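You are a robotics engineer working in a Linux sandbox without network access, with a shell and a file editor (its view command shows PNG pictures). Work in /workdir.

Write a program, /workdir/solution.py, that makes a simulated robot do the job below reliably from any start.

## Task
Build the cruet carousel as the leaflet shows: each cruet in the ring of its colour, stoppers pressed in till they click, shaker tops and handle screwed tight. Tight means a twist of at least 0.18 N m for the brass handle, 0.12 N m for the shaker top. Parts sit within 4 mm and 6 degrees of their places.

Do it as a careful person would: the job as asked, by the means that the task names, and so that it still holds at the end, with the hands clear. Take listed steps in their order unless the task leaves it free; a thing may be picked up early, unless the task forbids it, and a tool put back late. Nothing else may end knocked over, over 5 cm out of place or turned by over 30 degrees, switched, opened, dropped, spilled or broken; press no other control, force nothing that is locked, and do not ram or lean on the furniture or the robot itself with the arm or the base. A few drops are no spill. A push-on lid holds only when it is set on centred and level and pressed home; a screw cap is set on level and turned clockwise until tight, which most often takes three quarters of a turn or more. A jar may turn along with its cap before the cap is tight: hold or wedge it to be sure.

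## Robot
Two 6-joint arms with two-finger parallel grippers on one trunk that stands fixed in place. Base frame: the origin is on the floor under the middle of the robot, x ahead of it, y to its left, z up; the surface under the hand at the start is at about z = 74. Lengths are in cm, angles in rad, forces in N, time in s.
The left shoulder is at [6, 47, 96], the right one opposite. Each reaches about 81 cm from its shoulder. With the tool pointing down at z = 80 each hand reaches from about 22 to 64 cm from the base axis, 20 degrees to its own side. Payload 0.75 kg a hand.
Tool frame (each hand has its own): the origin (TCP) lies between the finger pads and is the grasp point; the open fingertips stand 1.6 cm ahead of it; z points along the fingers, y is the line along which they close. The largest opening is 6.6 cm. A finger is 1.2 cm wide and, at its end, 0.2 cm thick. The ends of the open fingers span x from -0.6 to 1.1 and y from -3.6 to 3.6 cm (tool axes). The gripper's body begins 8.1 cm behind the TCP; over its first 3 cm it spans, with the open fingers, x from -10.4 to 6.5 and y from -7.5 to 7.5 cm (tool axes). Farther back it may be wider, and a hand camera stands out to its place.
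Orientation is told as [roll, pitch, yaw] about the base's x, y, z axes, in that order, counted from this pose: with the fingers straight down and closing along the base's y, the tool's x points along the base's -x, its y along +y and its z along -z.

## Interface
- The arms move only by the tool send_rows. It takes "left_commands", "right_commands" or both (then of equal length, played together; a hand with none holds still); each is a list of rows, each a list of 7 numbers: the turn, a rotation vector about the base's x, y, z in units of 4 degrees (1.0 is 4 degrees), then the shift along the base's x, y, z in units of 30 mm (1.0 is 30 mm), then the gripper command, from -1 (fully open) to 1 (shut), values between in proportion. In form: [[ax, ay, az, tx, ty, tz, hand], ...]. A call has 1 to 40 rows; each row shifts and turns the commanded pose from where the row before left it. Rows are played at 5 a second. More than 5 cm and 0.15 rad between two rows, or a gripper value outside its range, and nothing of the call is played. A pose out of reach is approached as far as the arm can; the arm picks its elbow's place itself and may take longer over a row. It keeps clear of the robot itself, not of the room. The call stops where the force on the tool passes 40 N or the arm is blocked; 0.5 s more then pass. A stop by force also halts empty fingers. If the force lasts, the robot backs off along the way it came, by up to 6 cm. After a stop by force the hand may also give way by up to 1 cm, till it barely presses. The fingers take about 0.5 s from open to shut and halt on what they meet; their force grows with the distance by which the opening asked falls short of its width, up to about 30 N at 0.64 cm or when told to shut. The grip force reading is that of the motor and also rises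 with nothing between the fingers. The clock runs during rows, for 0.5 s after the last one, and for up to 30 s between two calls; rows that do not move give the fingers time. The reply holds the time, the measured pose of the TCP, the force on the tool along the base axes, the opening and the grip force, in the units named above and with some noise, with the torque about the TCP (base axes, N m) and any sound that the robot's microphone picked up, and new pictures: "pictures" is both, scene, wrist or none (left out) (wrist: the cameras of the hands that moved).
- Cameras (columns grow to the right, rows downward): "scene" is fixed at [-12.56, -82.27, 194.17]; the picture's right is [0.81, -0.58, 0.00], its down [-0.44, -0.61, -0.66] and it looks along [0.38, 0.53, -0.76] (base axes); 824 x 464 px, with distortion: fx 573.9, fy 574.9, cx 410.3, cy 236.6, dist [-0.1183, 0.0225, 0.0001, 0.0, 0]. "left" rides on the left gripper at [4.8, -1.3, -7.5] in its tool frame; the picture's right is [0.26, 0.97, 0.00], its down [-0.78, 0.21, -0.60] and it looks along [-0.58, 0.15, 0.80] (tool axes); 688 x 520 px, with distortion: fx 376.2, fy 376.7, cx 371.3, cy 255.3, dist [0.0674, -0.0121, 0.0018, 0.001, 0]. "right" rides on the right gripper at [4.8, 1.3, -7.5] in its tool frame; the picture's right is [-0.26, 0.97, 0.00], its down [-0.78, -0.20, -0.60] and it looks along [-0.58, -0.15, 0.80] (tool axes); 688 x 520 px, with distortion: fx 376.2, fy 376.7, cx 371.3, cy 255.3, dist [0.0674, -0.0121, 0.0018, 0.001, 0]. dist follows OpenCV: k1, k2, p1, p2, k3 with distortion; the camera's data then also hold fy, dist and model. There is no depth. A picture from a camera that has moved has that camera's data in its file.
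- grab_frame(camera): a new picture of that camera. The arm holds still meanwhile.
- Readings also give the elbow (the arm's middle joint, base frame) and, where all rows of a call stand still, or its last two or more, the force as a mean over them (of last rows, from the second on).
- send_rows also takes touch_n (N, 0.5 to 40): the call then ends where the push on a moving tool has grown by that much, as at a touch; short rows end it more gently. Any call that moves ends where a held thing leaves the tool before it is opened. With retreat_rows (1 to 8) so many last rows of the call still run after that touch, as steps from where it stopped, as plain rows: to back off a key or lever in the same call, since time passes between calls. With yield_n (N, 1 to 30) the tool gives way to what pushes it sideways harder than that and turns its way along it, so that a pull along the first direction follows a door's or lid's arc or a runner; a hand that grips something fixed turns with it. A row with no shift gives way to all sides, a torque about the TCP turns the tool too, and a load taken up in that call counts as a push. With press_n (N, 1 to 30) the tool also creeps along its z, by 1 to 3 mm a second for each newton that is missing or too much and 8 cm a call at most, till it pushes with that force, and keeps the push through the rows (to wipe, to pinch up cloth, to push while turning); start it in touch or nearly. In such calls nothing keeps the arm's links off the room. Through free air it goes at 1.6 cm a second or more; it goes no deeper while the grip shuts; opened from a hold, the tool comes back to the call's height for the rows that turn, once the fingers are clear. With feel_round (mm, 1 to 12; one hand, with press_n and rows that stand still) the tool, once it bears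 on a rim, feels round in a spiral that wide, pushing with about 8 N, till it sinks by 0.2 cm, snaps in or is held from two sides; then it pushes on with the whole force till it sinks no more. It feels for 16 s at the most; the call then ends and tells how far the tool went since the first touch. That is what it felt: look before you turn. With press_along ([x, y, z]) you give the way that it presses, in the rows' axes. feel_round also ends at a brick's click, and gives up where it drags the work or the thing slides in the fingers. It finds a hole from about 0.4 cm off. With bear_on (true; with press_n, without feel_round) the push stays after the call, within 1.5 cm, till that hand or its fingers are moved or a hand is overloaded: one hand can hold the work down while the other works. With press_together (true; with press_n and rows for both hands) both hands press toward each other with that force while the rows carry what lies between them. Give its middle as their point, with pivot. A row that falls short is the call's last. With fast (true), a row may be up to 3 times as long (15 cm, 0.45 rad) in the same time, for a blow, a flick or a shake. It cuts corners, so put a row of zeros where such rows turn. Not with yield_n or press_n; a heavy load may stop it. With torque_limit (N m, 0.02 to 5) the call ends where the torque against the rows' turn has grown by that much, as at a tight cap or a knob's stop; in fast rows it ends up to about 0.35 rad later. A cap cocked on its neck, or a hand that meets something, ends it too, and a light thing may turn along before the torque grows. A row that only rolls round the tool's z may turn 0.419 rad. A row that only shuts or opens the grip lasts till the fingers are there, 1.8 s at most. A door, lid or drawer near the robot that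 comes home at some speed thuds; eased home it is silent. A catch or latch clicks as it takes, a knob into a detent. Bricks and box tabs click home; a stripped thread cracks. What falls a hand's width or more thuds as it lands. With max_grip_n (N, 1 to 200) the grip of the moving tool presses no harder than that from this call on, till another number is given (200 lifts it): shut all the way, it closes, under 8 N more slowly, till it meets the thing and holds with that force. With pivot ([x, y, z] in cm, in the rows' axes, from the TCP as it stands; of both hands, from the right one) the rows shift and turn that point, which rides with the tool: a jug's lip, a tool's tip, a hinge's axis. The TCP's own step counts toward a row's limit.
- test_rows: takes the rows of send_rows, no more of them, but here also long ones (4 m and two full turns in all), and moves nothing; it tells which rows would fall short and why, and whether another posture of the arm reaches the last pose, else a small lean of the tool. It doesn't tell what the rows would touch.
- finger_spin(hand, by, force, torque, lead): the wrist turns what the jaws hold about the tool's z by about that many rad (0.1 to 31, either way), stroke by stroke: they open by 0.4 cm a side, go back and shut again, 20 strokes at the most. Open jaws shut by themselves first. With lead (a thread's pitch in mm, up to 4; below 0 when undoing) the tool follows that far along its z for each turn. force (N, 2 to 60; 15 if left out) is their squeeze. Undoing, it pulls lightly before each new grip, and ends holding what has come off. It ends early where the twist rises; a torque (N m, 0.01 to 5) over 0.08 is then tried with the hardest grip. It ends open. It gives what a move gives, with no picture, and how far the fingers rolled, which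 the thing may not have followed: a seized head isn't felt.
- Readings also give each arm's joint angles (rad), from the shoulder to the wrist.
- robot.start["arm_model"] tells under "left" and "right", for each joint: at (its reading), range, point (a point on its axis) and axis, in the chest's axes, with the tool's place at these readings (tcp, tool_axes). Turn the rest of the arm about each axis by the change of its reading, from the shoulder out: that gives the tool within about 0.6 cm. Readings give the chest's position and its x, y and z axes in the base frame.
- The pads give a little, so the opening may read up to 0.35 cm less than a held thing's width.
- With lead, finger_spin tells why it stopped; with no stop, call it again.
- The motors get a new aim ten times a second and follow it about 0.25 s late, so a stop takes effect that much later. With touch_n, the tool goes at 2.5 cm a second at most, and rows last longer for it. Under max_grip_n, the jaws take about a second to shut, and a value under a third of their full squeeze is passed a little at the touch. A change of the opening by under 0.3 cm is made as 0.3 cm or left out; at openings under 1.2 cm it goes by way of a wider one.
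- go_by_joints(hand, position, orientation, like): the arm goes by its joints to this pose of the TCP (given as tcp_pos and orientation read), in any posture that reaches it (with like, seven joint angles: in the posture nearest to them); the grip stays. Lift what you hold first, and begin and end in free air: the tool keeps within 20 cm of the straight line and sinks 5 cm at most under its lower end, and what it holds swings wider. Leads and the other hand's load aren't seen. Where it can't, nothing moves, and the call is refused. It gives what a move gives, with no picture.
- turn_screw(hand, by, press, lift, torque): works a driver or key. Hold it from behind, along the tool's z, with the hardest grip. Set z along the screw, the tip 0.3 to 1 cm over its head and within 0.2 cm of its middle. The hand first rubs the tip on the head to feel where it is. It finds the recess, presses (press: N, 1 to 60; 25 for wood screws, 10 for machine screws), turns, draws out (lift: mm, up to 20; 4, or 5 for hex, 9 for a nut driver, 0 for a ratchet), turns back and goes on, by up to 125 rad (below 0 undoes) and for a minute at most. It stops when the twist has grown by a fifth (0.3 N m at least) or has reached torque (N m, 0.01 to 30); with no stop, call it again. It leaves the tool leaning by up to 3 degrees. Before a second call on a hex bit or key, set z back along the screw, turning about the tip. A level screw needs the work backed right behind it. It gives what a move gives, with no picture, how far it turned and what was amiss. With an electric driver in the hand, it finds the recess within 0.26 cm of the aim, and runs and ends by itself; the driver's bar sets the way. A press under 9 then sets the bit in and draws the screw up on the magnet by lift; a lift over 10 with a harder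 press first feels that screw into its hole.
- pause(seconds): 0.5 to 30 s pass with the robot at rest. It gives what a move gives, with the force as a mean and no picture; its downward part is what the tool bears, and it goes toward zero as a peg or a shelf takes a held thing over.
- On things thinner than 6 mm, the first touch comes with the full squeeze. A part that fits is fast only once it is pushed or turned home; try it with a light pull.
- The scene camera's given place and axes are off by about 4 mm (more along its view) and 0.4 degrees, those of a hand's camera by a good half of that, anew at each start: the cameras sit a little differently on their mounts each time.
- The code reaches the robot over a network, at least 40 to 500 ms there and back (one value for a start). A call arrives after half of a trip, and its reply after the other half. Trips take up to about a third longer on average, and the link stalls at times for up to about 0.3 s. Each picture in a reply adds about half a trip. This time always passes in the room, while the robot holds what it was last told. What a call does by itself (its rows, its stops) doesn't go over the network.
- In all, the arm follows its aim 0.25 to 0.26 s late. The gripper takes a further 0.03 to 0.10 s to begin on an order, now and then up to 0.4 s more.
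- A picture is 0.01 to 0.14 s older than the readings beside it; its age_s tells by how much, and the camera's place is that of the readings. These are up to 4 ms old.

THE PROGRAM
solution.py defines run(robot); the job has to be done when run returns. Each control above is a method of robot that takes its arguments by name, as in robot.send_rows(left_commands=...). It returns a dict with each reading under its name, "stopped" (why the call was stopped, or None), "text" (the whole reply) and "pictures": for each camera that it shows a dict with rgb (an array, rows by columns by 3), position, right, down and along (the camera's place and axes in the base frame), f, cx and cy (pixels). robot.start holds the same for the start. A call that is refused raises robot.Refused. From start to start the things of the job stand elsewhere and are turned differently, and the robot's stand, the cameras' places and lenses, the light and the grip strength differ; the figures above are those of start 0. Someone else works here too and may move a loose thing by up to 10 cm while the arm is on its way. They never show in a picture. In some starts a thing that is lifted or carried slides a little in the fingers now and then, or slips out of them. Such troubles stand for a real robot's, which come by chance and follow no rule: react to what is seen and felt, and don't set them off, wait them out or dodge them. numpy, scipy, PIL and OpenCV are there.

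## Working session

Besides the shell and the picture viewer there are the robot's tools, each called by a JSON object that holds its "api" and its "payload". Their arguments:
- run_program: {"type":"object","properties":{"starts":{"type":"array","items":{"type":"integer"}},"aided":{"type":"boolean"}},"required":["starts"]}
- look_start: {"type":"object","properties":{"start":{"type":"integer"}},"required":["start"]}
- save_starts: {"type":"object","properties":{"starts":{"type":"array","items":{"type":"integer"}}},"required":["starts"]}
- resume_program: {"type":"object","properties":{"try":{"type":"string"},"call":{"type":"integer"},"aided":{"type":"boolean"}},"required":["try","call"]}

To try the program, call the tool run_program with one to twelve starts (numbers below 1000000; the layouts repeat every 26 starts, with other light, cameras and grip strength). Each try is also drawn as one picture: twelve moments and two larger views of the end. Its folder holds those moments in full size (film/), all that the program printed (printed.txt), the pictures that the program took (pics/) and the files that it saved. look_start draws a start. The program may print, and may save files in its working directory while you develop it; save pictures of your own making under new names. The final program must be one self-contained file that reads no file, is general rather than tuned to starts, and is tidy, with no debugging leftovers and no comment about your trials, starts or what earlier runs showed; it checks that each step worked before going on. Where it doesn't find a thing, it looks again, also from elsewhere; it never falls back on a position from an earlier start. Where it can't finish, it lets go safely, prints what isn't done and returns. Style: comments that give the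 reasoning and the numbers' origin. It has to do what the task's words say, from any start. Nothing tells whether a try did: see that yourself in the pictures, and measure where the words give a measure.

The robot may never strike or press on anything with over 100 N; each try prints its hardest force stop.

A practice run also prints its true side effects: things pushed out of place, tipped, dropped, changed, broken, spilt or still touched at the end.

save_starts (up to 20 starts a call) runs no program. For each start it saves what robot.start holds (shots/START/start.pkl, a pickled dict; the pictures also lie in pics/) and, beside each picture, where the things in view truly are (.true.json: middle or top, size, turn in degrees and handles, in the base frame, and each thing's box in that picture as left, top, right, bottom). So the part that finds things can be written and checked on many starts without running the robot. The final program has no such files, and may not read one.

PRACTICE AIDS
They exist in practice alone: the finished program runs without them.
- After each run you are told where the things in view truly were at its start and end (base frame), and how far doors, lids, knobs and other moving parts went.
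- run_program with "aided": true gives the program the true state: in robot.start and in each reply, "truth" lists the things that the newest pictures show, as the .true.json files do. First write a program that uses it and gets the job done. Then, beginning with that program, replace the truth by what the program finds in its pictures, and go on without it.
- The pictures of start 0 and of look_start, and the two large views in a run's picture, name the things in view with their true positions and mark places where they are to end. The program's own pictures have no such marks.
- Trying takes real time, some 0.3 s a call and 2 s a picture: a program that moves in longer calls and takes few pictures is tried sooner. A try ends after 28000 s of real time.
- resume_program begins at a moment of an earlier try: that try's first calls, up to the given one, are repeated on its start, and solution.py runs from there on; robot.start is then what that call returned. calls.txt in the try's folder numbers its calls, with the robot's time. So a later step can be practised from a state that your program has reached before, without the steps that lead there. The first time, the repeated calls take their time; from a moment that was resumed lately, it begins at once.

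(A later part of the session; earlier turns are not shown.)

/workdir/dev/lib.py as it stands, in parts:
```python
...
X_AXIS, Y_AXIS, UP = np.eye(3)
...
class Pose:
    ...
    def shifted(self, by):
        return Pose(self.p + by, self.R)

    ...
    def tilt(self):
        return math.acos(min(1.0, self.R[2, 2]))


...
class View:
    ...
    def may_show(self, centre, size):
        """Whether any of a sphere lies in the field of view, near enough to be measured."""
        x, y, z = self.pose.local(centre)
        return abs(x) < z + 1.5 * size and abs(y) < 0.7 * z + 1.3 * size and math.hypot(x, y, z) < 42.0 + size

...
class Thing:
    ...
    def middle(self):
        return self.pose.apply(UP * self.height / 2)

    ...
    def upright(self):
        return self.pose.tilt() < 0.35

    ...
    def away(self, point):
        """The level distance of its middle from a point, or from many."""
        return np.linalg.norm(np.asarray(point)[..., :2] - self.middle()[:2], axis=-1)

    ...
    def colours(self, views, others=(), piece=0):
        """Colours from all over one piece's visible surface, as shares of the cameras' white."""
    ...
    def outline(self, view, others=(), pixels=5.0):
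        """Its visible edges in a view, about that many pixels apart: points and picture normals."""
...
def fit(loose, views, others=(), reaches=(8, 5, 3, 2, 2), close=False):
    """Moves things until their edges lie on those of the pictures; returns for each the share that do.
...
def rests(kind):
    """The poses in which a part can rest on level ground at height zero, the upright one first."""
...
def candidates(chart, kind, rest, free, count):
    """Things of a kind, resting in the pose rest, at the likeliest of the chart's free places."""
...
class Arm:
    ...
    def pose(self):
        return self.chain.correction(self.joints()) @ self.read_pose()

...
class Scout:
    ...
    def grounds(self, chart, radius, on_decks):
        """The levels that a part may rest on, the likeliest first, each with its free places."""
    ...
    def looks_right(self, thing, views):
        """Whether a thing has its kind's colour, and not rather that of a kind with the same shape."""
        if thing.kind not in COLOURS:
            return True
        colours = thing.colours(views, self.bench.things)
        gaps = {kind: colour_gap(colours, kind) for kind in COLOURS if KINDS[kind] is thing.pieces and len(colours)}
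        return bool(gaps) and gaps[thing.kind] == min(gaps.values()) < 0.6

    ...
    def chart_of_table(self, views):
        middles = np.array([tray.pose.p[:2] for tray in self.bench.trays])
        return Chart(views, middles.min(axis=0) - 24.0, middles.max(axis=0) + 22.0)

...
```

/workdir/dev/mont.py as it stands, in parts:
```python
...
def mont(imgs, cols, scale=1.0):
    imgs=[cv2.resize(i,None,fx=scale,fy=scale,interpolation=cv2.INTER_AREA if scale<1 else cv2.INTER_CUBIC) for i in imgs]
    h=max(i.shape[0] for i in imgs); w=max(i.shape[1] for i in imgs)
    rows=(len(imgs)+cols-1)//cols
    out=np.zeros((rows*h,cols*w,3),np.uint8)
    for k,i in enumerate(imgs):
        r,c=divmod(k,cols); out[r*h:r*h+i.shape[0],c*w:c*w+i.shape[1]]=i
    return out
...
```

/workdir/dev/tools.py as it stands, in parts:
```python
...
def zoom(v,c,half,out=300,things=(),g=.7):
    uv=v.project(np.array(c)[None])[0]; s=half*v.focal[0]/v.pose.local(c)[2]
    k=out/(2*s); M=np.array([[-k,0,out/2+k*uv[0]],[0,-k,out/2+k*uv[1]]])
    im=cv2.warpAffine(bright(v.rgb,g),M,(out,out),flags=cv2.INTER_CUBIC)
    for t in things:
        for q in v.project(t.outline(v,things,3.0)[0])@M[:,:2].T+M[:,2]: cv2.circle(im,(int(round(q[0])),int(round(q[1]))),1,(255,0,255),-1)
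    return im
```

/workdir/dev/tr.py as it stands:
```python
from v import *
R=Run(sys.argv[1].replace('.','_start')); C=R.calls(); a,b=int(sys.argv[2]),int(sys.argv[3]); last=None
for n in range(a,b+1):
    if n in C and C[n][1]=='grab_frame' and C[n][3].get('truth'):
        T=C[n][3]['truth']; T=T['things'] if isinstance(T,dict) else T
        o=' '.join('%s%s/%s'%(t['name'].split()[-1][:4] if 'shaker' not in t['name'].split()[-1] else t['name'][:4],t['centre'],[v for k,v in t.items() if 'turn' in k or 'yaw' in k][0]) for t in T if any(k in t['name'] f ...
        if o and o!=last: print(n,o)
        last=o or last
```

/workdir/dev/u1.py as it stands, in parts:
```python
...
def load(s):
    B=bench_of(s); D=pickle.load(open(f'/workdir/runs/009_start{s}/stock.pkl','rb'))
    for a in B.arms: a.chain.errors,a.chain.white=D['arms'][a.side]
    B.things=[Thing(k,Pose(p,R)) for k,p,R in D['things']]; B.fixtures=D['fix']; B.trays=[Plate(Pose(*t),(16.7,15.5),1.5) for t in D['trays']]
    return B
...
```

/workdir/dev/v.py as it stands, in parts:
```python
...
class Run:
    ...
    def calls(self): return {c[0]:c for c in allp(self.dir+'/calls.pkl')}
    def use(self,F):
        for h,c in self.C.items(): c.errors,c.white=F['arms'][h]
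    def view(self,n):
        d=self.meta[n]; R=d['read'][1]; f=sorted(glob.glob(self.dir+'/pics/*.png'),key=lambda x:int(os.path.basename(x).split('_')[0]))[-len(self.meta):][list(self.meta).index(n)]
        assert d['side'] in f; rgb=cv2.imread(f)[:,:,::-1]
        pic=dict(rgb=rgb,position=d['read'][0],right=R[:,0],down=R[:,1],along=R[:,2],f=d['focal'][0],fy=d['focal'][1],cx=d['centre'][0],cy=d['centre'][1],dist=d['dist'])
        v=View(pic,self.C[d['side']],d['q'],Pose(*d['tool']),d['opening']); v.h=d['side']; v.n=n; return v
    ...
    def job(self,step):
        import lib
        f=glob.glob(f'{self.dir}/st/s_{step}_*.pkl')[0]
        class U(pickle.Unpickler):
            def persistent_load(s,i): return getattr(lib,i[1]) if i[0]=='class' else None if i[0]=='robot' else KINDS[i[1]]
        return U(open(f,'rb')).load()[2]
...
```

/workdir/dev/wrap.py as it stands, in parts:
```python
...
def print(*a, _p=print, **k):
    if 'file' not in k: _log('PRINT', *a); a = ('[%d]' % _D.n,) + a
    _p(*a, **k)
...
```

```bash
cd /workdir/dev; cat v.py | head -70; python - <<'E'
import json,glob
for s in (3,10,15,18,20):
    T=json.load(open(f'/workdir/shots/{s}/pics/000_scene.true.json'))
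    T=T if isinstance(T,list) else T.get('things',T)
    print(s,[(t['name'],t.get('centre'),t.get('size'),t.get('yaw')) for t in T if 'stopper' in t['name'] or 'cruet tray' in t['name']])
E
cat ../src/f_find.py | sed -n 130,262p
```

```text
from tools import *
def allp(f):
    out=[]
    with open(f,'rb') as h:
        while True:
            try: out.append(pickle.load(h))
            except EOFError: return out
class Run:
    def __init__(self,name):
        self.dir=glob.glob(f'/workdir/runs/{name}')[0]; self.s=int(self.dir.split('start')[1])
        self.meta={d['n']:d for d in allp(self.dir+'/views.pkl')}; self.fits=allp(self.dir+'/fits.pkl') if os.path.exists(self.dir+'/fits.pkl') else []
        self.st=start_of(self.s%26); self.C={h:Chain(self.st,h) for h in('left','right')}
        if self.fits: self.use(self.fits[0])
    def calls(self): return {c[0]:c for c in allp(self.dir+'/calls.pkl')}
    def use(self,F):
        for h,c in self.C.items(): c.errors,c.white=F['arms'][h]
    def view(self,n):
        d=self.meta[n]; R=d['read'][1]; f=sorted(glob.glob(self.dir+'/pics/*.png'),key=lambda x:int(os.path.basename(x).split('_')[0]))[-len(self.meta):][list(self.meta).index(n)]
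        assert d['side'] in f; rgb=cv2.imread(f)[:,:,::-1]
        pic=dict(rgb=rgb,position=d['read'][0],right=R[:,0],down=R[:,1],along=R[:,2],f=d['focal'][0],fy=d['focal'][1],cx=d['centre'][0],cy=d['centre'][1],dist=d['dist'])
        v=View(pic,self.C[d['side']],d['q'],Pose(*d['tool']),d['opening']); v.h=d['side']; v.n=n; return v
    def snap(self,n):
        F=[f for f in self.fits if max(v[0] for v in f['views'])<=n][-1]; self.use(F)
        V=[self.view(v[0]) for v in F['views']]
        for v,m in zip(V,F['views']): v.other_hands=[(Pose(*p),hand_hulls(V[0].opening)) for p in m[2]]
        T=[Thing(k,Pose(p,R)) for k,p,R,_ in F['things']]
        return V,T,[t for t,x in zip(T,F['things']) if x[3]]
    def job(self,step):
        import lib
        f=glob.glob(f'{self.dir}/st/s_{step}_*.pkl')[0]
        class U(pickle.Unpickler):
            def persistent_load(s,i): return getattr(lib,i[1]) if i[0]=='class' else None if i[0]=='robot' else KINDS[i[1]]
        return U(open(f,'rb')).load()[2]
if __name__=='__main__':
    ims=[]; half=float(sys.argv[1])
    for a in sys.argv[2:]:
        name,ns=a.split(':'); R=Run(name.replace('.','_start'))
        for n in map(int,ns.split(',')):
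            V,T,L=R.snap(n)
            for v in V[:2]:
                for things in ((),T):
                    im=zoom(v,L[0].middle(),half,320,things) if half else (overlay(v,T) if things else None)
                    if im is not None: cv2.putText(im,f'{name}:{v.n}{v.h[0]}',(3,12),0,.45,(0,255,255),1); ims.append(im)
    cv2.imwrite('/workdir/v/a.png',mont(ims,4 if half else 2))
3 []
10 []
15 []
18 []
20 []
    "foot": [(5.32, 1.55), (3.89, 1.55), (8.5, 1.0)],
    "cage": [(6.1, 1.0), (0.65, 1.87)],
    "platter": [(9.8, 0.95), (1.69, 3.22)],
    "collar": [(1.4, 0.8), (0.5, 0.8)],
    "handle": [(0.78, 6.33), (1.27, 5.81)],
    "pepper": [(1.4, 6.0), (1.03, 6.0)],
    "salt": [(1.4, 6.0), (1.03, 6.0)],
    "chilli": [(2.0, 4.8), (1.64, 4.8)],
    "vinegar": [(1.08, 7.62), (0.65, 7.62)],
    "soy": [(1.08, 7.62), (0.65, 7.62)],
    "lid": [(2.0, 0.98)],
    "stopper": [(0.8, 2.58), (1.1, 2.0)],
    "top": [(1.66, 1.56)],
}


def rests(kind):
    """The poses in which a part can rest on level ground at height zero, the upright one first."""
    shape = KINDS[kind][0][0]
    poses = [Pose(np.zeros(3))]
    if kind not in ("foot", "cage", "platter", "ball"):
        section = np.r_[shape.section, shape.section * [-1, 1]]
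        corners = section[ConvexHull(section).vertices]
        centre = np.array([0.0, shape.surface()[0][:, 2].mean()])
        for a, b in zip(corners, np.roll(corners, -1, axis=0)):
            nr, nz = unit((b - a)[::-1] * [1.0, -1.0])
            length = np.linalg.norm(b - a)
            if nr > 0.1 and length > 1.0 and 0.15 < (centre - a) @ (b - a) / length ** 2 < 0.85:
                poses.append(Pose(UP * (a @ [nr, nz]), turn([0.0, math.atan2(nr, -nz), 0.0])))
        if kind not in ("collar", "lid"):  # the collar is the same either way up; the lid can't stand on its knob
            poses.append(Pose(UP * shape.height, turn([0.0, math.pi, 0.0])))
    return poses


def resting(kind, rest, place, yaw):
    """The pose of a part that rests as in rest, turned by yaw, with its middle over a place on the ground."""
    return Pose(place, turn(UP * yaw)) @ rest.shifted(-Thing(kind, rest).middle() * [1, 1, 0])


def matches(chart, thing):
    """For each yaw that matters, how well a thing at its height would show at each place of the chart."""
    rest = thing.pose
    if thing.kind == "ball":
        yield 0.0, chart.glints(rest.p[2] + 1.5)
    elif thing.upright():
        ring = np.array([heading(a) for a in np.arange(400) * math.pi / 200])
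        marks = [(r * ring + UP * (rest.p[2] + z), np.cross(UP, ring)) for r, z in MARKS[thing.kind]]
        yield 0.0, chart.match(*(np.concatenate(part) for part in zip(*marks)))
    else:
        # Its edges as seen from above, as far as they run level, each put on the nearest half centimetre.
        eye = rest.local(thing.middle() + [0.1, 0.1, 60.0])
        points, tangents = thing.pieces[0][0].edges(eye, 0.05)
        points, tangents = rest.apply(points), tangents @ rest.R.T
        keep = (np.abs(tangents[:, 2]) < 0.6) & ~thing.blocks(points, rest.apply(eye))
        points, tangents = points[keep] - thing.middle() * [1, 1, 0], tangents[keep]
        points[:, 2] = np.round(points[:, 2] * 2) / 2
        for yaw in np.arange(1 if thing.inverted() else 24) * math.pi / 12:
            yield yaw, chart.match(points @ turn(UP * yaw).T, tangents @ turn(UP * yaw).T)


def candidates(chart, kind, rest, free, count):
    """Things of a kind, resting in the pose rest, at the likeliest of the chart's free places."""
    thing = Thing(kind, rest)
    score, best_yaw = np.full(free.shape, -1.0), np.zeros(free.shape)
    for yaw, trial in matches(chart, thing):
        better = free & (trial > score)
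        score[better], best_yaw[better] = trial[better], yaw
    things = []
    for i, j in chart.peaks(score, count):
        if score[i, j] > 0.15:
            things.append(Thing(kind, resting(kind, rest, [chart.xs[i], chart.ys[j], 0.0], best_yaw[i, j])))
            if len(thing.pieces) > 1:
                find_spin(things[-1], chart.views)
    return things


def find_spin(thing, views, others=()):
    """Turns the cage or the platter about its axis until its pockets or rings lie on those of the pictures.

    It turns by half their pitch at the most, so each piece keeps its number.
    """
    pitch = 2 * math.pi / (len(thing.pieces) - 1)
    shape, offset = thing.pieces[1]
    spins = np.arange(-0.5, 0.5, 0.01) * pitch
    phi = np.arange(20) * math.pi / 10
    out = np.c_[np.cos(phi), np.sin(phi), 0 * phi]
    centres = np.array([[turn(UP * spin) @ piece[1] for piece in thing.pieces[1:]] for spin in spins])
    total, count = np.zeros(len(spins)), np.zeros(len(spins))
    for view in views:
        if view.may_show(thing.middle(), thing.size):
            # Inside a pocket or ring the colour is another than just outside.
            inner, outer = (view.project(thing.pose.apply(centres[:, :, None] + out * (shape.radius + d)
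                                                          + UP * (shape.height + 1.0) / 2)) for d in (-0.45, 0.45))
            flat = inner.reshape(len(spins), -1, 2).astype(np.float32)
            clear = view.clear_at(flat) * view.clear_at(outer.reshape(flat.shape).astype(np.float32))
            change = np.linalg.norm(np.sqrt(view.sample(inner) + 15) - np.sqrt(view.sample(outer) + 15), axis=-1)
            total += (np.minimum(change, 3.0).reshape(clear.shape) * clear).sum(axis=1)
            count += clear.sum(axis=1)
    thing.pose = Pose(thing.pose.p, thing.pose.R @ turn(UP * spins[np.argmax(total / (count + 10))]))


class Plate:
    """A flat rectangle with round corners that lies roughly square to the robot: a tray or the ball strip."""

    def __init__(self, pose, half, corner):
        self.pose, self.half, self.corner = pose, np.array(half), corner

    def border(self, spacing, inset=0.0):
        """Points and tangents along its straight edges."""
        points, tangents = [], []
        for axis, sign in ((0, 1), (0, -1), (1, 1), (1, -1)):
            length = self.half[1 - axis] - max(self.corner, inset)
            for t in np.linspace(-length, length, int(2 * length / spacing) + 2):
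                points.append(np.eye(3)[axis] * sign * (self.half[axis] - inset) + np.eye(3)[1 - axis] * t)
                tangents.append(np.eye(3)[1 - axis])
        return self.pose.apply(points), np.array(tangents) @ self.pose.R.T

    def outside(self, points):
        """How far points lie outside it, seen from above; below zero within."""
        beyond = np.abs((points[..., :2] - self.pose.p[:2]) @ self.pose.R[:2, :2]) - self.half
        return np.linalg.norm(np.maximum(beyond, 0), axis=-1) + np.minimum(beyond.max(axis=-1), 0)


def find_plate(chart, half, corner, z, allowed):
    """The best match for a plate with its top at z and its middle at an allowed place: (score, plate)."""
    best = (-1.0, None)
    for yaw in np.radians(np.arange(-15.0, 15.1)):
        plate = Plate(Pose(UP * z, turn(UP * yaw)), half, corner)
        score = np.where(allowed, chart.match(*plate.border(chart.cell)), -1)
        (i, j), = chart.peaks(score, 1)
        plate.pose.p[:2] = chart.xs[i], chart.ys[j]
        best = max(best, (score[i, j], plate), key=lambda b: b[0])
    return best
```

```bash
cd /workdir/dev; sed -n 1,128p ../src/f_find.py; grep -n "def zoom" -A16 tools.py; cat > /tmp/a.py <<'E'
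from v import *
R=Run('029_start29'); J=R.job(1); R.use(R.fits[0]); C=R.calls()
T=[t for n in sorted(C)[:60] for t in C[n][3].get('truth') or [] if 'stopper' in t['name'] or 'cruet tray' in t['name']]
print({(t['name'],tuple(t['centre']),t.get('yaw'),tuple(t.get('size'))) for t in T}, J.bench.trays[1].pose.p)
ns=[n for n in R.meta if n<=52]; V=[R.view(n) for n in ns]; ims=[]
for P in ([35.4,-12,75.1],[72.3,-4.07,75.3]):
    P=np.array(P); k=0
    for v in V:
        if v.may_show(P,1.0) and k<12:
            im=zoom(v,P,3.5,210,())
            if im is not None: cv2.putText(im,f'{v.n}{v.h[0]}',(3,12),0,.45,(0,255,255),1); ims.append(im); k+=1
cv2.imwrite('/workdir/v/a.png',mont(ims,6))
E
PYTHONPATH=.:$PYTHONPATH python /tmp/a.py
```

```text
def calibrate(views, chains, tracks, things=(), rounds=12):
    """Finds both arms' reading errors from the feature tracks and, once found, the parts' edges.

    The features tie the views together; the parts, which stand at known heights, fix the rest.
    Returns the share of the features that fit.
    """
    prior, each = np.tile(Chain.SPREAD, len(chains)) ** -2.0, len(Chain.SPREAD)
    for k in range(rounds):
        H, g, follow, share = feature_equations(views, chains, tracks, 1.5 if things else max(1.5, 40 * 0.6 ** k))
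        H, g = H + np.diag(prior), g + prior * np.concatenate([chain.errors for chain in chains])
        solutions = []
        for thing in things:
            rows = [np.zeros((0, len(g) + 4))]
            for view in views:
                J, offset, weight, points = edge_equations(thing, view, things, max(2.0, 6.0 - 1.5 * k))
                by_error = np.zeros((len(J), len(g)))
                first = each * chains.index(view.chain)
                by_camera = -np.c_[J[:, :3], np.cross(points - view.pose.p, J[:, :3])]
                by_error[:, first:first + each] = by_camera @ view.by_errors()
                # Neighbouring edge points err alike: a part counts for some 40 of them in a view.
                weight = weight * 40.0 / (40.0 + weight.sum()) / 0.5 ** 2
                rows.append(np.c_[J[:, [0, 1, 5]], by_error, -offset] * np.sqrt(weight)[:, None])
            A = np.concatenate(rows)
            N = A.T @ A
            solved = np.linalg.solve(N[:3, :3] + np.diag([1.0, 1.0, 100.0]), N[:3, 3:])
            N = N[3:, 3:] - N[3:, :3] @ solved
            H, g = H + N[:-1, :-1], g + N[:-1, -1]
            solutions.append(solved)
        step = -np.linalg.solve(H, g)
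        follow(step)
        for thing, solved in zip(things, solutions):
            x, y, spin = -solved @ np.r_[step, 1.0]
            thing.pose = thing.pose.moved(np.array([x, y, 0, 0, 0, spin]))
        for i, chain in enumerate(chains):
            chain.errors += step[each * i:each * i + each]
        for view in views:
            view.update()
    return share


class Chart:
    """A patch of the table as the views show it from above, level by level."""

    def __init__(self, views, low, high, cell=0.1):
        self.views, self.cell = views, cell
        self.xs, self.ys = (np.arange(a, b, cell) for a, b in zip(low, high))
        self.fields = {}

    def points(self, z, stride=1):
        x, y = np.meshgrid(self.xs[::stride], self.ys[::stride], indexing="ij")
        return np.stack([x, y, np.full(x.shape, z)], axis=-1)

    def from_above(self, view, z):
        """A view redrawn on the level z: (slices of the chart, colours, weights); None if it shows none of it."""
        coarse = self.points(z, 8)
        pixels = view.project(coarse).astype(np.float32)
        rise = view.pose.p - coarse
        far = np.linalg.norm(rise, axis=-1)
        # Far and slanting parts of a view are too coarse to count.
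        weight = view.clear_at(pixels) * np.clip(2.5 * (rise[..., 2] / far - 0.35), 0, 1) * np.clip((50 - far) / 20, 0, 1)
        i, j = np.nonzero(weight)
        if len(i) < 4 or i.min() == i.max() or j.min() == j.max():
            return None
        part = np.s_[i.min():i.max() + 1, j.min():j.max() + 1]
        size = (8 * (j.max() - j.min()), 8 * (i.max() - i.min()))
        fine = [cv2.warpAffine(a[part].astype(np.float32), np.diag([8.0, 8.0, 1.0])[:2], size) for a in (pixels, weight)]
        return (np.s_[8 * i.min():8 * i.max(), 8 * j.min():8 * j.max()],
                cv2.remap(view.smooth, fine[0], None, cv2.INTER_LINEAR).astype(np.float32), fine[1] * view.clear_at(fine[0]))

    def field(self, z):
        """The mean direction of edges on a level: cosine and sine of twice their normal's angle, by their strength.

        Edges that truly lie on the level agree between the views; all others average out.
        """
        z = round(z, 1)
        if z not in self.fields:
            total = np.zeros((3, len(self.xs), len(self.ys)), np.float32)
            for view in self.views:
                drawn = self.from_above(view, z)
                if drawn:
                    part, colours, weight = drawn
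                    root = np.sqrt(colours + 15.0)  # as in edge_strength
                    gx, gy = (cv2.Sobel(root, cv2.CV_32F, *order) for order in ((0, 1), (1, 0)))
                    xx, yy, xy = (np.einsum("ijk,ijk->ij", a, b) for a, b in ((gx, gx), (gy, gy), (gx, gy)))
                    total[:, part[0], part[1]] += weight * np.array([xx - yy, 2 * xy, xx + yy + 1.5]) / (xx + yy + 1.5)
            self.fields[z] = (total[:2] / (total[2] + 0.15)).astype(np.float16)
        return self.fields[z]

    def match(self, points, tangents):
        """How well edges through these points, with x and y counted from each place of the chart, show (up to 1)."""
        n = int(np.abs(points[:, :2]).max() / self.cell) + 3
        cells = np.round(points[:, :2] / self.cell).astype(int) + n
        twice = 2 * np.arctan2(tangents[:, 0], -tangents[:, 1])
        score = np.zeros((len(self.xs), len(self.ys)), np.float32)
        for z in np.unique(points[:, 2].round(1)):
            own = points[:, 2].round(1) == z
            for field, part in zip(self.field(z), (np.cos, np.sin)):
                kernel = np.zeros((2 * n + 1, 2 * n + 1), np.float32)
                np.add.at(kernel, tuple(cells[own].T), part(twice[own]) / len(points))
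                score += cv2.filter2D(field.astype(np.float32), -1, cv2.GaussianBlur(kernel, (0, 0), 0.7),
                                      borderType=cv2.BORDER_CONSTANT)
        return score

    def glints(self, z):
        """How far small white spots on a level stand out from their surroundings, as a share of white."""
        total = np.zeros((2, len(self.xs), len(self.ys)), np.float32)
        disc = cv2.getStructuringElement(cv2.MORPH_ELLIPSE, (int(1.1 / self.cell),) * 2)
        for view in self.views:
            drawn = self.from_above(view, z)
            if drawn:
                part, colours, weight = drawn
                spots = cv2.morphologyEx((colours / view.chain.white).min(axis=2).astype(np.float32), cv2.MORPH_TOPHAT, disc)
                total[:, part[0], part[1]] += weight * np.array([spots, np.ones_like(spots)])
        return total[0] / (total[1] + 0.15)

    def peaks(self, score, count):
        """The cells of the highest scores that lie at least 1.2 cm apart."""
        cells, score, n = [], score.copy(), int(1.2 / self.cell)
        for _ in range(count):
            i, j = np.unravel_index(score.argmax(), score.shape)
            cells.append((i, j))
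            score[max(i - n, 0):i + n + 1, max(j - n, 0):j + n + 1] = -1
        return cells


# The circles (radius, height) by which each kind is first spotted from above.
58:def zoom(v,c,half,out=300,things=(),g=.7):
59-    uv=v.project(np.array(c)[None])[0]; s=half*v.focal[0]/v.pose.local(c)[2]
60-    k=out/(2*s); M=np.array([[-k,0,out/2+k*uv[0]],[0,-k,out/2+k*uv[1]]])
61-    im=cv2.warpAffine(bright(v.rgb,g),M,(out,out),flags=cv2.INTER_CUBIC)
62-    for t in things:
63-        for q in v.project(t.outline(v,things,3.0)[0])@M[:,:2].T+M[:,2]: cv2.circle(im,(int(round(q[0])),int(round(q[1]))),1,(255,0,255),-1)
64-    return im
set() [ 54.2 -21.4  75.2]
```

View /workdir/v/a.png

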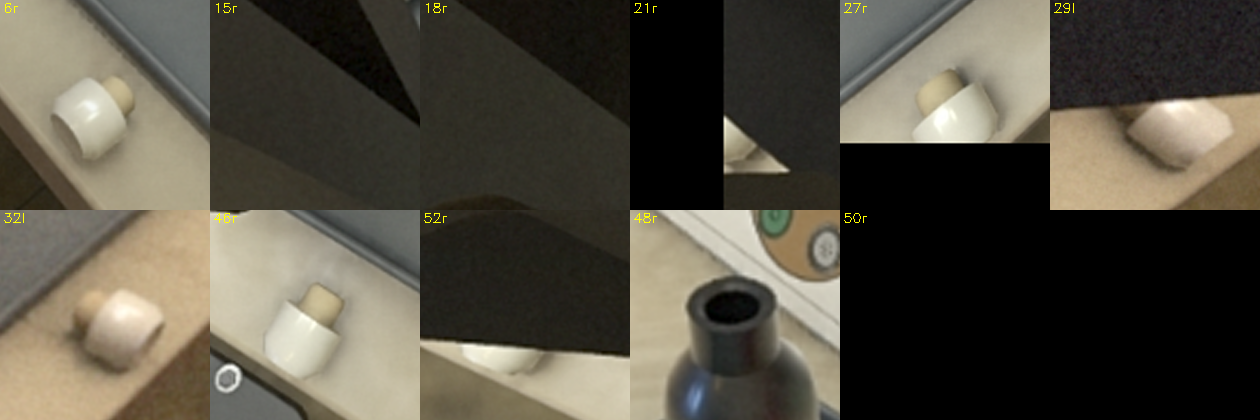

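```bash
cd /workdir/dev; sed -n '/^def edge_equations/,/^def shift_grid/p' ../src/d_shape.py | head -120; cat > /tmp/a.py <<'E'
from v import *
import lib
R=Run('029_start29'); J=R.job(1); R.use(R.fits[0]); b=J.bench
for a in b.arms: R.C[a.side].errors=a.chain.errors; R.C[a.side].white=a.chain.white
V=[R.view(n) for n in R.meta if n<=52]
b.things=[t for t in b.things if t.kind not in('stopper','ball')]
chart=J.scout.chart_of_table(V); S=J.scout; ims=[]
for rest,(level,free) in itertools.product(rests('stopper'),S.grounds(chart,1.1,False)):
    for t in candidates(chart,'stopper',rest.shifted(UP*level),free,5):
        m0=t.middle(); sh=fit([([t],(0.2,0.2,0,0,0,0.2))],V,b.things,(4,2,2) if t.upright() else (8,5,3,2,2))[t]
        print('%.0f'%math.degrees(rest.tilt()),level,m0,t.middle(),'%.2f'%sh,S.looks_right(t,V),len(t.colours(V,b.things)),[len(t.outline(v,b.things,3.0)[0]) for v in V if v.may_show(t.middle(),t.size)])
        if t.away(np.array([35.4,-12,0]))<2 and 1<rest.tilt()<2:
            ims+=[zoom(v,t.middle(),3,250,[t]) for v in V if v.n in (6,27,32,46)]
cv2.imwrite('/workdir/v/a.png',mont(ims,4))
E
PYTHONPATH=.:$PYTHONPATH python /tmp/a.py
```

```text
def edge_equations(thing, view, others, reach):
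    """Edge misses of a thing in a view: (change with its twist, misses in px, weights, points)."""
    points, normals = thing.outline(view, others)
    if len(points) < 4:
        return np.zeros((0, 6)), np.zeros(0), np.zeros(0), np.zeros((0, 3))
    # Nearer than 20 cm, the sections' own error of some 0.3 mm outgrows a pixel.
    reach *= np.clip(20.0 / np.linalg.norm(thing.middle() - view.pose.p), 1.0, 2.0)
    offset, clear = nearest_edges(view, view.project(points), normals, reach)
    across = np.einsum("ni,nij->nj", normals, view.by_point(points))
    weight = clear / (1 + (offset / (0.35 * reach + 0.3)) ** 2) ** 2
    return np.c_[across, np.cross(points - thing.pose.p, across)], offset, weight, points


def fit(loose, views, others=(), reaches=(8, 5, 3, 2, 2), close=False):
    """Moves things until their edges lie on those of the pictures; returns for each the share that do.

    loose lists (things, spread): these things may be off together, about the first one's origin, by
    six sizes (cm, rad) along the base axes, or by twists given as rows. Each view may be off by the
    half millimetre that the calibration leaves. In close work, though, places count as the working
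    hand sees them: its view, the first, stays, and the others are shifted to agree with it.
    """
    bases = [np.diag(spread) if np.ndim(spread) == 1 else np.array(spread) for _, spread in loose]
    bases = [basis[np.abs(basis).sum(axis=1) > 0] for basis in bases]
    ends = np.cumsum([0] + [len(basis) for basis in bases])
    twists = {thing: np.zeros((ends[-1], 6)) for group, _ in loose for thing in group}
    for (group, _), basis, first in zip(loose, bases, ends):
        for thing in group:
            swing = np.cross(basis[:, 3:], thing.pose.p - group[0].pose.p)
            twists[thing][first:first + len(basis)] = np.c_[basis[:, :3] + swing, basis[:, 3:]]
    total, others = np.zeros(ends[-1]), list(dict.fromkeys([*twists, *others]))
    gives = [0.0] + [0.1] * (len(views) - 1) if close else [0.05] * len(views)
    drifts = np.zeros((len(views), 3))
    for reach in reaches:
        H, g, solutions = np.eye(len(total)), -total, []
        tally = {thing: np.array([0.0, 5.0]) for thing in twists}
        for view, give, drift in zip(views, gives, drifts):
            N = np.zeros((len(total) + 4,) * 2)
            for thing, twist in twists.items():
                J, offset, weight, _ = edge_equations(thing, view, others, reach)
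                A = np.c_[J[:, :3] * give, J @ twist.T, offset]
                N += A.T @ (A * weight[:, None])
                tally[thing] += weight.sum(), len(weight)
            N[:3, -1] -= drift
            solutions.append(np.linalg.solve(N[:3, :3] + np.eye(3), N[:3, 3:]))
            N = N[3:, 3:] - N[3:, :3] @ solutions[-1]
            H, g = H + N[:-1, :-1], g + N[:-1, -1]
        step = np.linalg.solve(H, g)
        total = total + step
        for thing, twist in twists.items():
            thing.pose = thing.pose.moved(step @ twist)
        for view, give, drift, solved in zip(views, gives, drifts, solutions) if close else ():
            drift += solved @ np.r_[-step, 1.0]
            view.shift(give * solved @ np.r_[step, -1.0])
    # A ball mirrors its surroundings, so its faint edge says little about whether it is there.
    return {thing: thing.glint(views, others) if thing.kind == "ball" else good / count
            for thing, (good, count) in tally.items()}


def showing_through(thing, host, views, others):
    """The share that shows of those of the host's edges which the thing would hide if it were there."""
    good, count = 0.0, 5.0
    for view in views:
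        points, normals = host.outline(view, [other for other in others if other is not thing], 3.0)
        behind = thing.blocks(points, view.pose.p)
        if behind.sum() > 3:
            offset, clear = nearest_edges(view, view.project(points[behind]), normals[behind], 2)
            good, count = good + (clear / (1 + offset ** 2) ** 2).sum(), count + behind.sum()
    return good / count


def shift_grid(first, second, reach, step):
0 74.5 [ 53.7  -33.9   75.79] [ 53.68 -33.97  75.79] 0.64 True 527 [40, 0, 29, 16, 41, 47, 41, 49, 46, 20, 37, 45, 36]
0 74.5 [40.6  38.8  75.79] [40.63 38.78 75.79] 0.21 True 326 [30, 34, 40, 45, 50, 0, 42, 41]
0 74.5 [40.7  34.4  75.79] [40.69 34.39 75.79] 0.25 True 297 [0, 54, 44, 45, 51, 0, 21, 41]
0 74.5 [40.7  30.1  75.79] [40.7  30.1  75.79] 0.20 True 317 [0, 56, 44, 43, 50, 13, 0, 25, 0, 41]
0 74.5 [40.5  43.6  75.79] [40.58 43.67 75.79] 0.13 True 242 [44, 0, 0, 40, 34, 0, 41, 16]
0 74.0 [ 34.4  -12.1   75.29] [ 34.43 -12.08  75.29] 0.18 True 139 [45, 0, 0, 0, 26, 0, 38, 42, 0]
0 74.0 [ 71.6  -14.5   75.29] [ 71.65 -14.62  75.29] 0.34 True 159 [0, 6, 0, 0, 0]
0 74.0 [71.5  -4.9  75.29] [71.5  -4.9  75.29] 0.00 True 443 [0, 0]
0 74.0 [71.9  47.9  75.29] [71.82 47.89 75.29] 0.17 True 214 [19, 0, 7, 0]
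0 74.0 [75.6  -5.1  75.29] [75.65 -5.06 75.29] 0.29 True 406 [42, 0]
90 74.5 [40.9 39.2 75.6] [40.88 39.23 75.6 ] 0.16 True 377 [48, 30, 44, 61, 71, 0, 67, 56]
90 74.5 [ 54.1 -34.2  75.6] [ 54.16 -34.25  75.6 ] 0.28 True 593 [31, 0, 37, 27, 43, 57, 39, 46, 63, 25, 41, 61, 36]
90 74.5 [41.2 48.6 75.6] [41.18 48.54 75.6 ] 0.21 True 235 [66, 75, 0, 25, 28, 68, 0]
90 74.5 [40.6 24.9 75.6] [40.61 24.9  75.6 ] 0.15 True 462 [22, 48, 73, 56, 64, 61, 66, 69, 0, 58]
90 74.5 [40.9 34.6 75.6] [40.93 34.63 75.6 ] 0.12 True 303 [0, 54, 48, 53, 72, 0, 48, 60]
90 74.0 [ 35.  -11.9  75.1] [ 34.96 -11.92  75.1 ] 0.44 True 154 [60, 0, 0, 0, 0, 38, 0, 42, 68, 0]
90 74.0 [72.3 -4.1 75.1] [72.3 -4.1 75.1] 0.00 True 413 [0, 0]
90 74.0 [ 72.3 -14.   75.1] [ 72.31 -14.05  75.1 ] 0.31 True 193 [0, 12, 0, 0, 0]
90 74.0 [75.4 46.5 75.1] [75.53 46.44 75.1 ] 0.31 False 287 [47, 54, 0]
90 74.0 [72.  45.3 75.1] [71.96 45.27 75.1 ] 0.19 True 334 [52, 0, 58, 0]
180 74.5 [40.7  38.8  75.79] [40.66 38.75 75.79] 0.24 True 299 [39, 40, 51, 61, 76, 0, 58, 58]
180 74.5 [ 53.9  -34.    75.79] [ 53.9  -34.02  75.79] 0.19 True 535 [50, 0, 53, 12, 50, 62, 50, 59, 66, 27, 48, 64, 44]
180 74.5 [40.8  34.2  75.79] [40.83 34.12 75.79] 0.20 True 283 [0, 68, 54, 61, 76, 0, 27, 59]
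180 74.5 [40.7  29.9  75.79] [40.82 30.01 75.79] 0.20 True 302 [0, 64, 59, 60, 70, 24, 0, 32, 0, 59]
180 74.5 [40.8  25.3  75.79] [40.81 25.33 75.79] 0.17 True 418 [22, 76, 66, 55, 66, 65, 55, 60, 0, 58]
180 74.0 [ 34.5  -12.    75.29] [ 34.52 -11.98  75.29] 0.19 True 126 [64, 0, 0, 0, 36, 0, 49, 60, 0]
180 74.0 [ 72.4  -14.    75.29] [ 72.38 -14.12  75.29] 0.22 True 219 [0, 17, 0, 1, 0]
180 74.0 [72.4  -4.   75.29] [72.34 -4.06 75.29] 0.45 True 451 [5, 0]
180 74.0 [72.   45.7  75.29] [71.87 45.76 75.29] 0.14 True 357 [49, 0, 39, 0]
180 74.0 [32.   50.3  75.29] [32.02 50.29 75.29] 0.20 False 135 [64, 22, 0, 58, 0]
```

```bash
cd /workdir/dev; ./lg 029.36 700 722 | cut -c1-170; grep -h "PRINT" ../runs/029_start{30,35,36,37,44,45,46,52}/log.txt | cut -c1-140 | awk '{k=$0; sub(/^ *[0-9]+ +[0-9.]+ /,"",k); if (k!=p) print; p=k}'; grep -n ">press" -A14 ../runs/029_start37/log.txt | cut -c1-150
```

```text
 700 1344.1 .shut w 3.82 grip 29.0
 706 1357.1 fit foot 0.08 plat 0.42 coll 0.43 hand 0.54 pepp 0.09 salt 0.45 soy 0.32 chil 0.25 vine 0.45 lid 0.24 stop 0.38 [ 0.1 -0. 0.3]
 706 1357.1 >spin_stroke 0.80
 706 1357.1 <spin_stroke stroke(0.80 l pepper 0.80 [33.99 9.92 82.21]/0.00) 
 706 1357.1 >hover_over L pepper[34.33 9.83 78.61] [12] 5.60
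 708 1364.3 .watch R[36.39 -9.51 95.49]/0.55
 711 1370.3 fit foot 0.00 plat 0.47 coll 0.50 hand 0.51 pepp 0.15 salt 0.48 soy 0.41 chil 0.26 vine 0.37 lid 0.26 stop 0.35 [ 0.3 -0.1 0.6]
 711 1370.3 <hover_over [0.03 0. 0.02] 
 712 1374.3 .push L miss [ 3.8 -0.3 4.2] F [ 1.6 -0.4 5.6] z 82.84
 713 1376.1 .push L miss [ 4.8 -1.2 6.4] F [ 3.6 -2. 10.8] z 82.34
 714 1377.6 .push L miss [-9.6 2.4 -9. ] F [-0.3 0.4 1.4] z 82.34
 715 1379.0 .shut w 0.00 grip 22.0
 715 1379.0 PRINT Looking again, since the fingers missed the pepper.
 715 1379.0 == STEP 29 check cpu 94 MB 280 min 43.1
  84  159.4 PRINT Looking again, since the cage slipped out of the hand.
 837 1461.0 PRINT Looking again, since the top does not get tight.
 971 1713.5 PRINT The carousel is built.
 300  561.9 PRINT Looking again, since the collar slipped out of the hand.
1032 1894.2 PRINT The carousel is built.
 265  486.6 PRINT Looking again, since the fingers missed the collar.
 715 1379.0 PRINT Looking again, since the fingers missed the pepper.
1004 1959.7 PRINT The carousel is built.
 730 1288.6 PRINT Looking again, since the fingers missed the top.
 915 1649.6 PRINT wrapper stop
 858 1667.8 PRINT The carousel is built.
 231  415.0 PRINT Looking again, since the ball does not show in its seat.
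 949 1736.6 PRINT Looking again, since the fingers missed the top.
1054 1969.3 PRINT wrapper stop
 893 1638.2 PRINT The carousel is built.
 808 1617.4 PRINT Looking again, since the fingers missed the top.
 946 1976.2 PRINT wrapper stop
665: 638 1118.2 >press stopper[35.74  4.55 85.4 ]
666- 638 1118.2  >hover_over L stopper[35.74  4.55 85.4 ] [[35.91  4.25 89.58]/0.00] 4.00
667- 639 1124.0   .watch R[31.61 -9.27 98.53]/0.57
668- 642 1128.2     fit foot 0.00 plat 0.43 coll 0.26 hand 0.40 salt 0.37 pepp 0.37 soy 0.41 vine 0.47 chil 0.34 lid 0.25 stop 0.48 [ 0.1 -0.3  0.5]
669- 642 1128.2     fit stop 0.75 [0.2 0.4 0.1]
670- 642 1128.2   .measure stopper True off [0.2 0.4 1.1] tilt 0.2
671- 642 1128.2  <hover_over [0.04 0.25 0.05] 
672- 643 1130.4  .shut w 0.00 grip 24.2
673- 644 1132.3  .approach L miss [ 0.3 -0.6  2.6] F [0.4 0.6 2.5] z 90.03
674- 645 1133.9  .bear L miss [ 0.7  1.4 -2.9] F [-0.6  0.5 14.5] n 1 f 10 w 0.00 tw -0.021
675- 646 1135.5  .bear L miss [ 1.4  1.6 -3.4] F [ 0.8 -3.7 20.9] n 1 f 15 w 0.00 tw -0.023
676- 647 1137.0  !! heard: snap
677- 647 1137.0  .bear L miss [ 0.6  2.3 -3.9] F [-3.4  0.1 22.3] n 1 f 20 w 0.00 tw -0.007
678- 649 1139.2 == STEP 24 mount a stopper cpu 98 MB 296 min 38.1
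679- 649 1139.2 >set_up stopper[ 37.09 -13.32  75.1 ]/90deg
--
730: 701 1241.4 >press stopper[37.87 -0.56 85.4 ]
731- 701 1241.4  >hover_over R stopper[37.87 -0.56 85.4 ] [[38.04 -0.25 89.58]/0.00] 4.00
732- 701 1241.4   .watch L[37.63 19.1  99.76]/0.55
733- 704 1244.0     fit foot 0.00 plat 0.49 coll 0.33 hand 0.46 salt 0.46 pepp 0.47 soy 0.36 vine 0.48 chil 0.38 lid 0.36 stop 0.29 stop 0.63 [-0.2 -0
734- 704 1244.0     fit stop 0.68 [-0.1 -0.1  0. ]
735- 704 1244.0   .measure stopper True off [-0.1 -0.1  1. ] tilt 0.1
736- 704 1244.0  <hover_over [-0.03 -0.01  0.06] 
737- 705 1246.0  .shut w 0.00 grip 20.8
738- 706 1247.8  .approach R miss [-0.4  0.8  3.4] F [1.5 1.4 3.3] z 90.04
739- 707 1249.4  .bear R miss [-2.9  0.8 -1.9] F [ 3.   5.3 16.7] n 1 f 10 w 0.00 tw -0.015
740- 708 1251.0  .bear R miss [-3.4  0.1 -2.3] F [-5.  -6.8 17.9] n 1 f 15 w 0.00 tw -0.003
741- 709 1252.6  !! heard: snap
742- 709 1252.6  .bear R miss [-3.2 -0.1 -2.8] F [ 4.3  6.8 26.3] n 1 f 20 w 0.00 tw -0.037
743- 711 1254.8 == STEP 27 mount a top cpu 106 MB 296 min 42.0
744- 711 1254.8 >bring_round seat[36.56  7.32 83.24] R
```

```bash
cd /workdir/dev; ./lg 029.36 660 700 | cut -c1-170; ./lg 029.36 715 790 | grep -v "fit\|push\|approach" | cut -c1-150 | head -50; python tr.py 029.36 480 790 pepper | head -30
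```

```text
 660 1249.6 .bear L miss [-4.1 -1. -2.5] F [-0.4 -0.4 14.7] n 1 f 10 w 0.00 tw 0.009
 661 1251.3 !! heard: snap
 661 1251.3 .bear L miss [-4.4 -0.3 -3.5] F [ 1.3 -3. 20.2] n 1 f 15 w 0.00 tw 0.029
 663 1253.9 == STEP 26 mount a stopper cpu 84 MB 280 min 39.4
 663 1253.9 >set_up stopper[ 31.88 -17.37 75.1 ]/90deg
 663 1253.9 >pick stopper[ 31.88 -17.37 75.1 ]/90deg plan(2.33 r 1.57)
 665 1260.7 fit stop 0.43 [-0.2 -0.5 0. ]
 666 1264.2 .push R miss [ 1.3 -1.1 1.3] F [ 0. -0.4 2.8] z 79.30
 667 1266.3 .push R miss [-0. -0.6 -0.8] F [-0.3 -0.6 1.8] z 76.30
 668 1267.4 .push R miss [-0.5 -1.1 -0.7] F [-3.2 -4.4 3.1] z 75.80
 669 1268.5 .shut w 2.07 grip 28.9
 670 1269.7 >put_down R [ 41.07 -16.32 75.6 ]/1.57 .
 673 1276.7 fit stop 0.68 [-0.2 0.5 0.3]
 673 1276.7 .look True hold [-1.32 -0. 0.77] tilt 89.9 w 2.07
 674 1278.8 .approach R miss [0.1 0.8 0.8] F [1. 0.8 2.5] z 76.95
 675 1280.4 .push R miss [-2. -0.9 0.5] F [-7.4 -8.5 6.9] z 76.15
 678 1284.5 == STEP 27 mount a stopper cpu 87 MB 280 min 40.3
 678 1284.5 >set_up stopper[ 40.87 -16.39 75.6 ]/90deg
 678 1284.5 >pick stopper[ 40.87 -16.39 75.6 ]/90deg plan(1.82 r 0.91)
 681 1295.5 fit stop 0.44 [0.3 0.2 0. ]
 682 1299.1 .push R miss [-0.1 -0.3 -2.8] F [1.4 3.2 1.2] z 79.61
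 683 1300.9 .push R miss [-0.7 -0.6 1.3] F [-2.9 -5.5 2.3] z 76.61
 684 1302.4 .push R miss [ 0.1 -0.1 1. ] F [-2. -3.4 3.1] z 76.11
 685 1303.6 .shut w 2.07 grip 29.3
 686 1304.7 >put_down R [ 43. -19.6 74.5]/3.14 .
 688 1313.2 fit stop 0.69 [ 0.2 0.9 -0.2]
 688 1313.2 .look True hold [1.56 0.06 1.91] tilt 1.9 w 2.07
 689 1315.3 .approach R miss [-0.4 0.5 0.8] F [-4. -6.4 3.6] z 77.48
 690 1316.9 .push R miss [-0.2 0.7 1.9] F [-6.4 -7.9 6.4] z 76.68
 693 1321.9 == STEP 28 mount a stopper cpu 89 MB 280 min 41.3
 693 1321.9 >bring_round seat[38.92 10.72 85.3 ] R
 693 1321.9 >spin_stroke 2.74
 693 1321.9 <spin_stroke stroke(2.74 l pepper 2.74 [44.25 5.22 82.18]/0.00) 
 693 1321.9 >hover_over L pepper[44.55 5.04 78.58] [40] 5.60
 694 1331.0 .watch R[43.79 -9.47 92. ]/0.52
 697 1337.9 fit foot 0.09 plat 0.41 coll 0.34 hand 0.43 pepp 0.42 salt 0.28 soy 0.24 chil 0.21 vine 0.41 lid 0.38 stop 0.49 [0. 0.4 0.2]
 697 1337.9 <hover_over [-0.14 -0.16 0.02] 
 698 1341.8 .push L miss [ 0.1 -0.7 -2.1] F [ 4. -4. 1.3] z 82.80
 699 1343.0 .push L miss [-0.4 -0.5 -0.1] F [ 2.4 -3.6 1.1] z 82.30
 700 1344.1 .shut w 3.82 grip 29.0
 715 1379.0 .shut w 0.00 grip 22.0
 715 1379.0 PRINT Looking again, since the fingers missed the pepper.
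 715 1379.0 == STEP 29 check cpu 94 MB 280 min 43.1
 727 1401.4 .measure handle True off [ 0.4 0.1 -0.5] tilt 0.1
 727 1401.4 .measure pepper False off [ 0.4 -0.4 0.3] tilt 1.0
 727 1401.4 >miss pepper[33.34 9.06 78.63]
 727 1401.4 .measure salt True off [-0.3 0. -1.1] tilt 0.6
 727 1401.4 .measure soy True off [ 0.4 -0.2 -0.4] tilt 0.4
 727 1401.4 .measure lid True off [-0.6 -1.1 -0.8] tilt 0.2
 727 1401.4 .measure pepper False off [ 0.3 -0.2 0.5] tilt 0.8
 727 1401.4 == STEP 30 mount a pepper cpu 96 MB 280 min 43.7
 735 1415.1 >spot v pepper 1
 735 1415.1 <spot [pepper[30.1 5.54 78.55]] 
 735 1415.1 >mount pepper[30.1 5.54 78.55] seat[33.3 9.09 78.58] plan(2.46 l 0.00)
 735 1415.1 >pick pepper[30.1 5.54 78.55] plan(2.46 l 0.00)
 740 1424.1 .shut w 3.86 grip 29.2
 741 1426.6 >insert L seat[33.3 9.09 78.58] .
 743 1433.2 .watch R[22.67 -7.56 92.55]/0.54
 747 1438.2 .look True hold [ 0.38 -0.02 3.51] tilt 0.5 w 3.86
 756 1450.4 .measure pepper True off [-0.4 0.1 -0.8] tilt 0.7
 756 1450.4 == STEP 31 mount a stopper cpu 99 MB 280 min 45.3
 756 1450.4 >mount stopper[ 42.98 -19.52 74.5 ] seat[31.46 1.42 85.3 ] plan(2.30 r 0.00)
 756 1450.4 >pick stopper[ 42.98 -19.52 74.5 ] plan(2.30 r 0.00)
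 762 1462.5 .shut w 2.07 grip 28.9
 763 1463.6 >insert R seat[31.46 1.42 85.3 ] .
 764 1466.9 .watch L[22.93 13.1 97.34]/0.56
 768 1473.0 .look True hold [ 0.06 -0.01 2.6 ] tilt 0.1 w 2.07
 776 1483.5 .measure stopper True off [-0.4 -0.2 1.3] tilt 0.2
 776 1483.5 == STEP 32 fasten the stopper cpu 101 MB 280 min 46.2
 776 1483.5 >press stopper[31.49 1.27 85.4 ]
 776 1483.5 >hover_over L stopper[31.49 1.27 85.4 ] [[31.66 0.97 89.58]/0.00] 4.00
 777 1490.0 .watch R[ 23.26 -10.51 98.56]/0.58
 780 1493.9 .measure stopper True off [-0.6 -0.1 1.3] tilt 0.3
 780 1493.9 <hover_over [-0.13 0.1 -0.01] 
 781 1496.6 .shut w 0.00 grip 22.6
 785 1504.2 .bear L miss [-3.4 -1.1 -1.8] F [-0.7 3.8 13.3] n 1 f 10 w 0.00 tw 0.046
 786 1506.0 .bear L miss [-4.4 0.8 -2.1] F [-0.8 0.4 18.2] n 1 f 15 w 0.00 tw 0.011
 787 1507.7 !! heard: snap
 787 1507.7 .bear L miss [-4.3 2.1 -3.1] F [-2. 2.1 20.9] n 1 f 20 w 0.00 tw -0.027
 789 1510.2 == STEP 33 mount a top cpu 103 MB 280 min 46.9
 789 1510.2 >bring_round seat[33.38 9.15 83.24] R
 789 1510.2 >spin_stroke 1.89
 789 1510.2 <spin_stroke stroke(1.89 l salt 1.89 [41.02 9.6 82.18]/0.00) 
 789 1510.2 >hover_over L salt[41.36 9.69 78.58] [28] 5.60
486 pepp[46.0, -10.3, 77.5]/-90.0
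502 pepp[34.3, -1.9, 83.9]/-75.0
510 pepp[34.4, -2.0, 81.6]/-75.0
530 pepp[34.3, -1.9, 81.6]/-77.0
549 pepp[34.3, -2.0, 81.6]/-76.0
563 pepp[44.2, 5.3, 81.6]/54.0
584 pepp[44.3, 5.1, 81.6]/53.0
605 pepp[44.3, 5.1, 81.6]/52.0
630 pepp[44.3, 5.0, 81.6]/51.0
651 pepp[44.3, 4.9, 81.6]/51.0
665 pepp[44.2, 4.9, 81.6]/50.0
705 pepp[31.1, 7.2, 81.9]/-156.0
723 pepp[29.9, 5.5, 81.6]/-146.0
746 pepp[33.3, 8.9, 83.6]/-145.0
747 pepp[33.3, 8.9, 83.5]/-145.0
755 pepp[33.2, 9.2, 81.6]/-145.0
775 pepp[33.2, 9.1, 81.6]/-146.0
```

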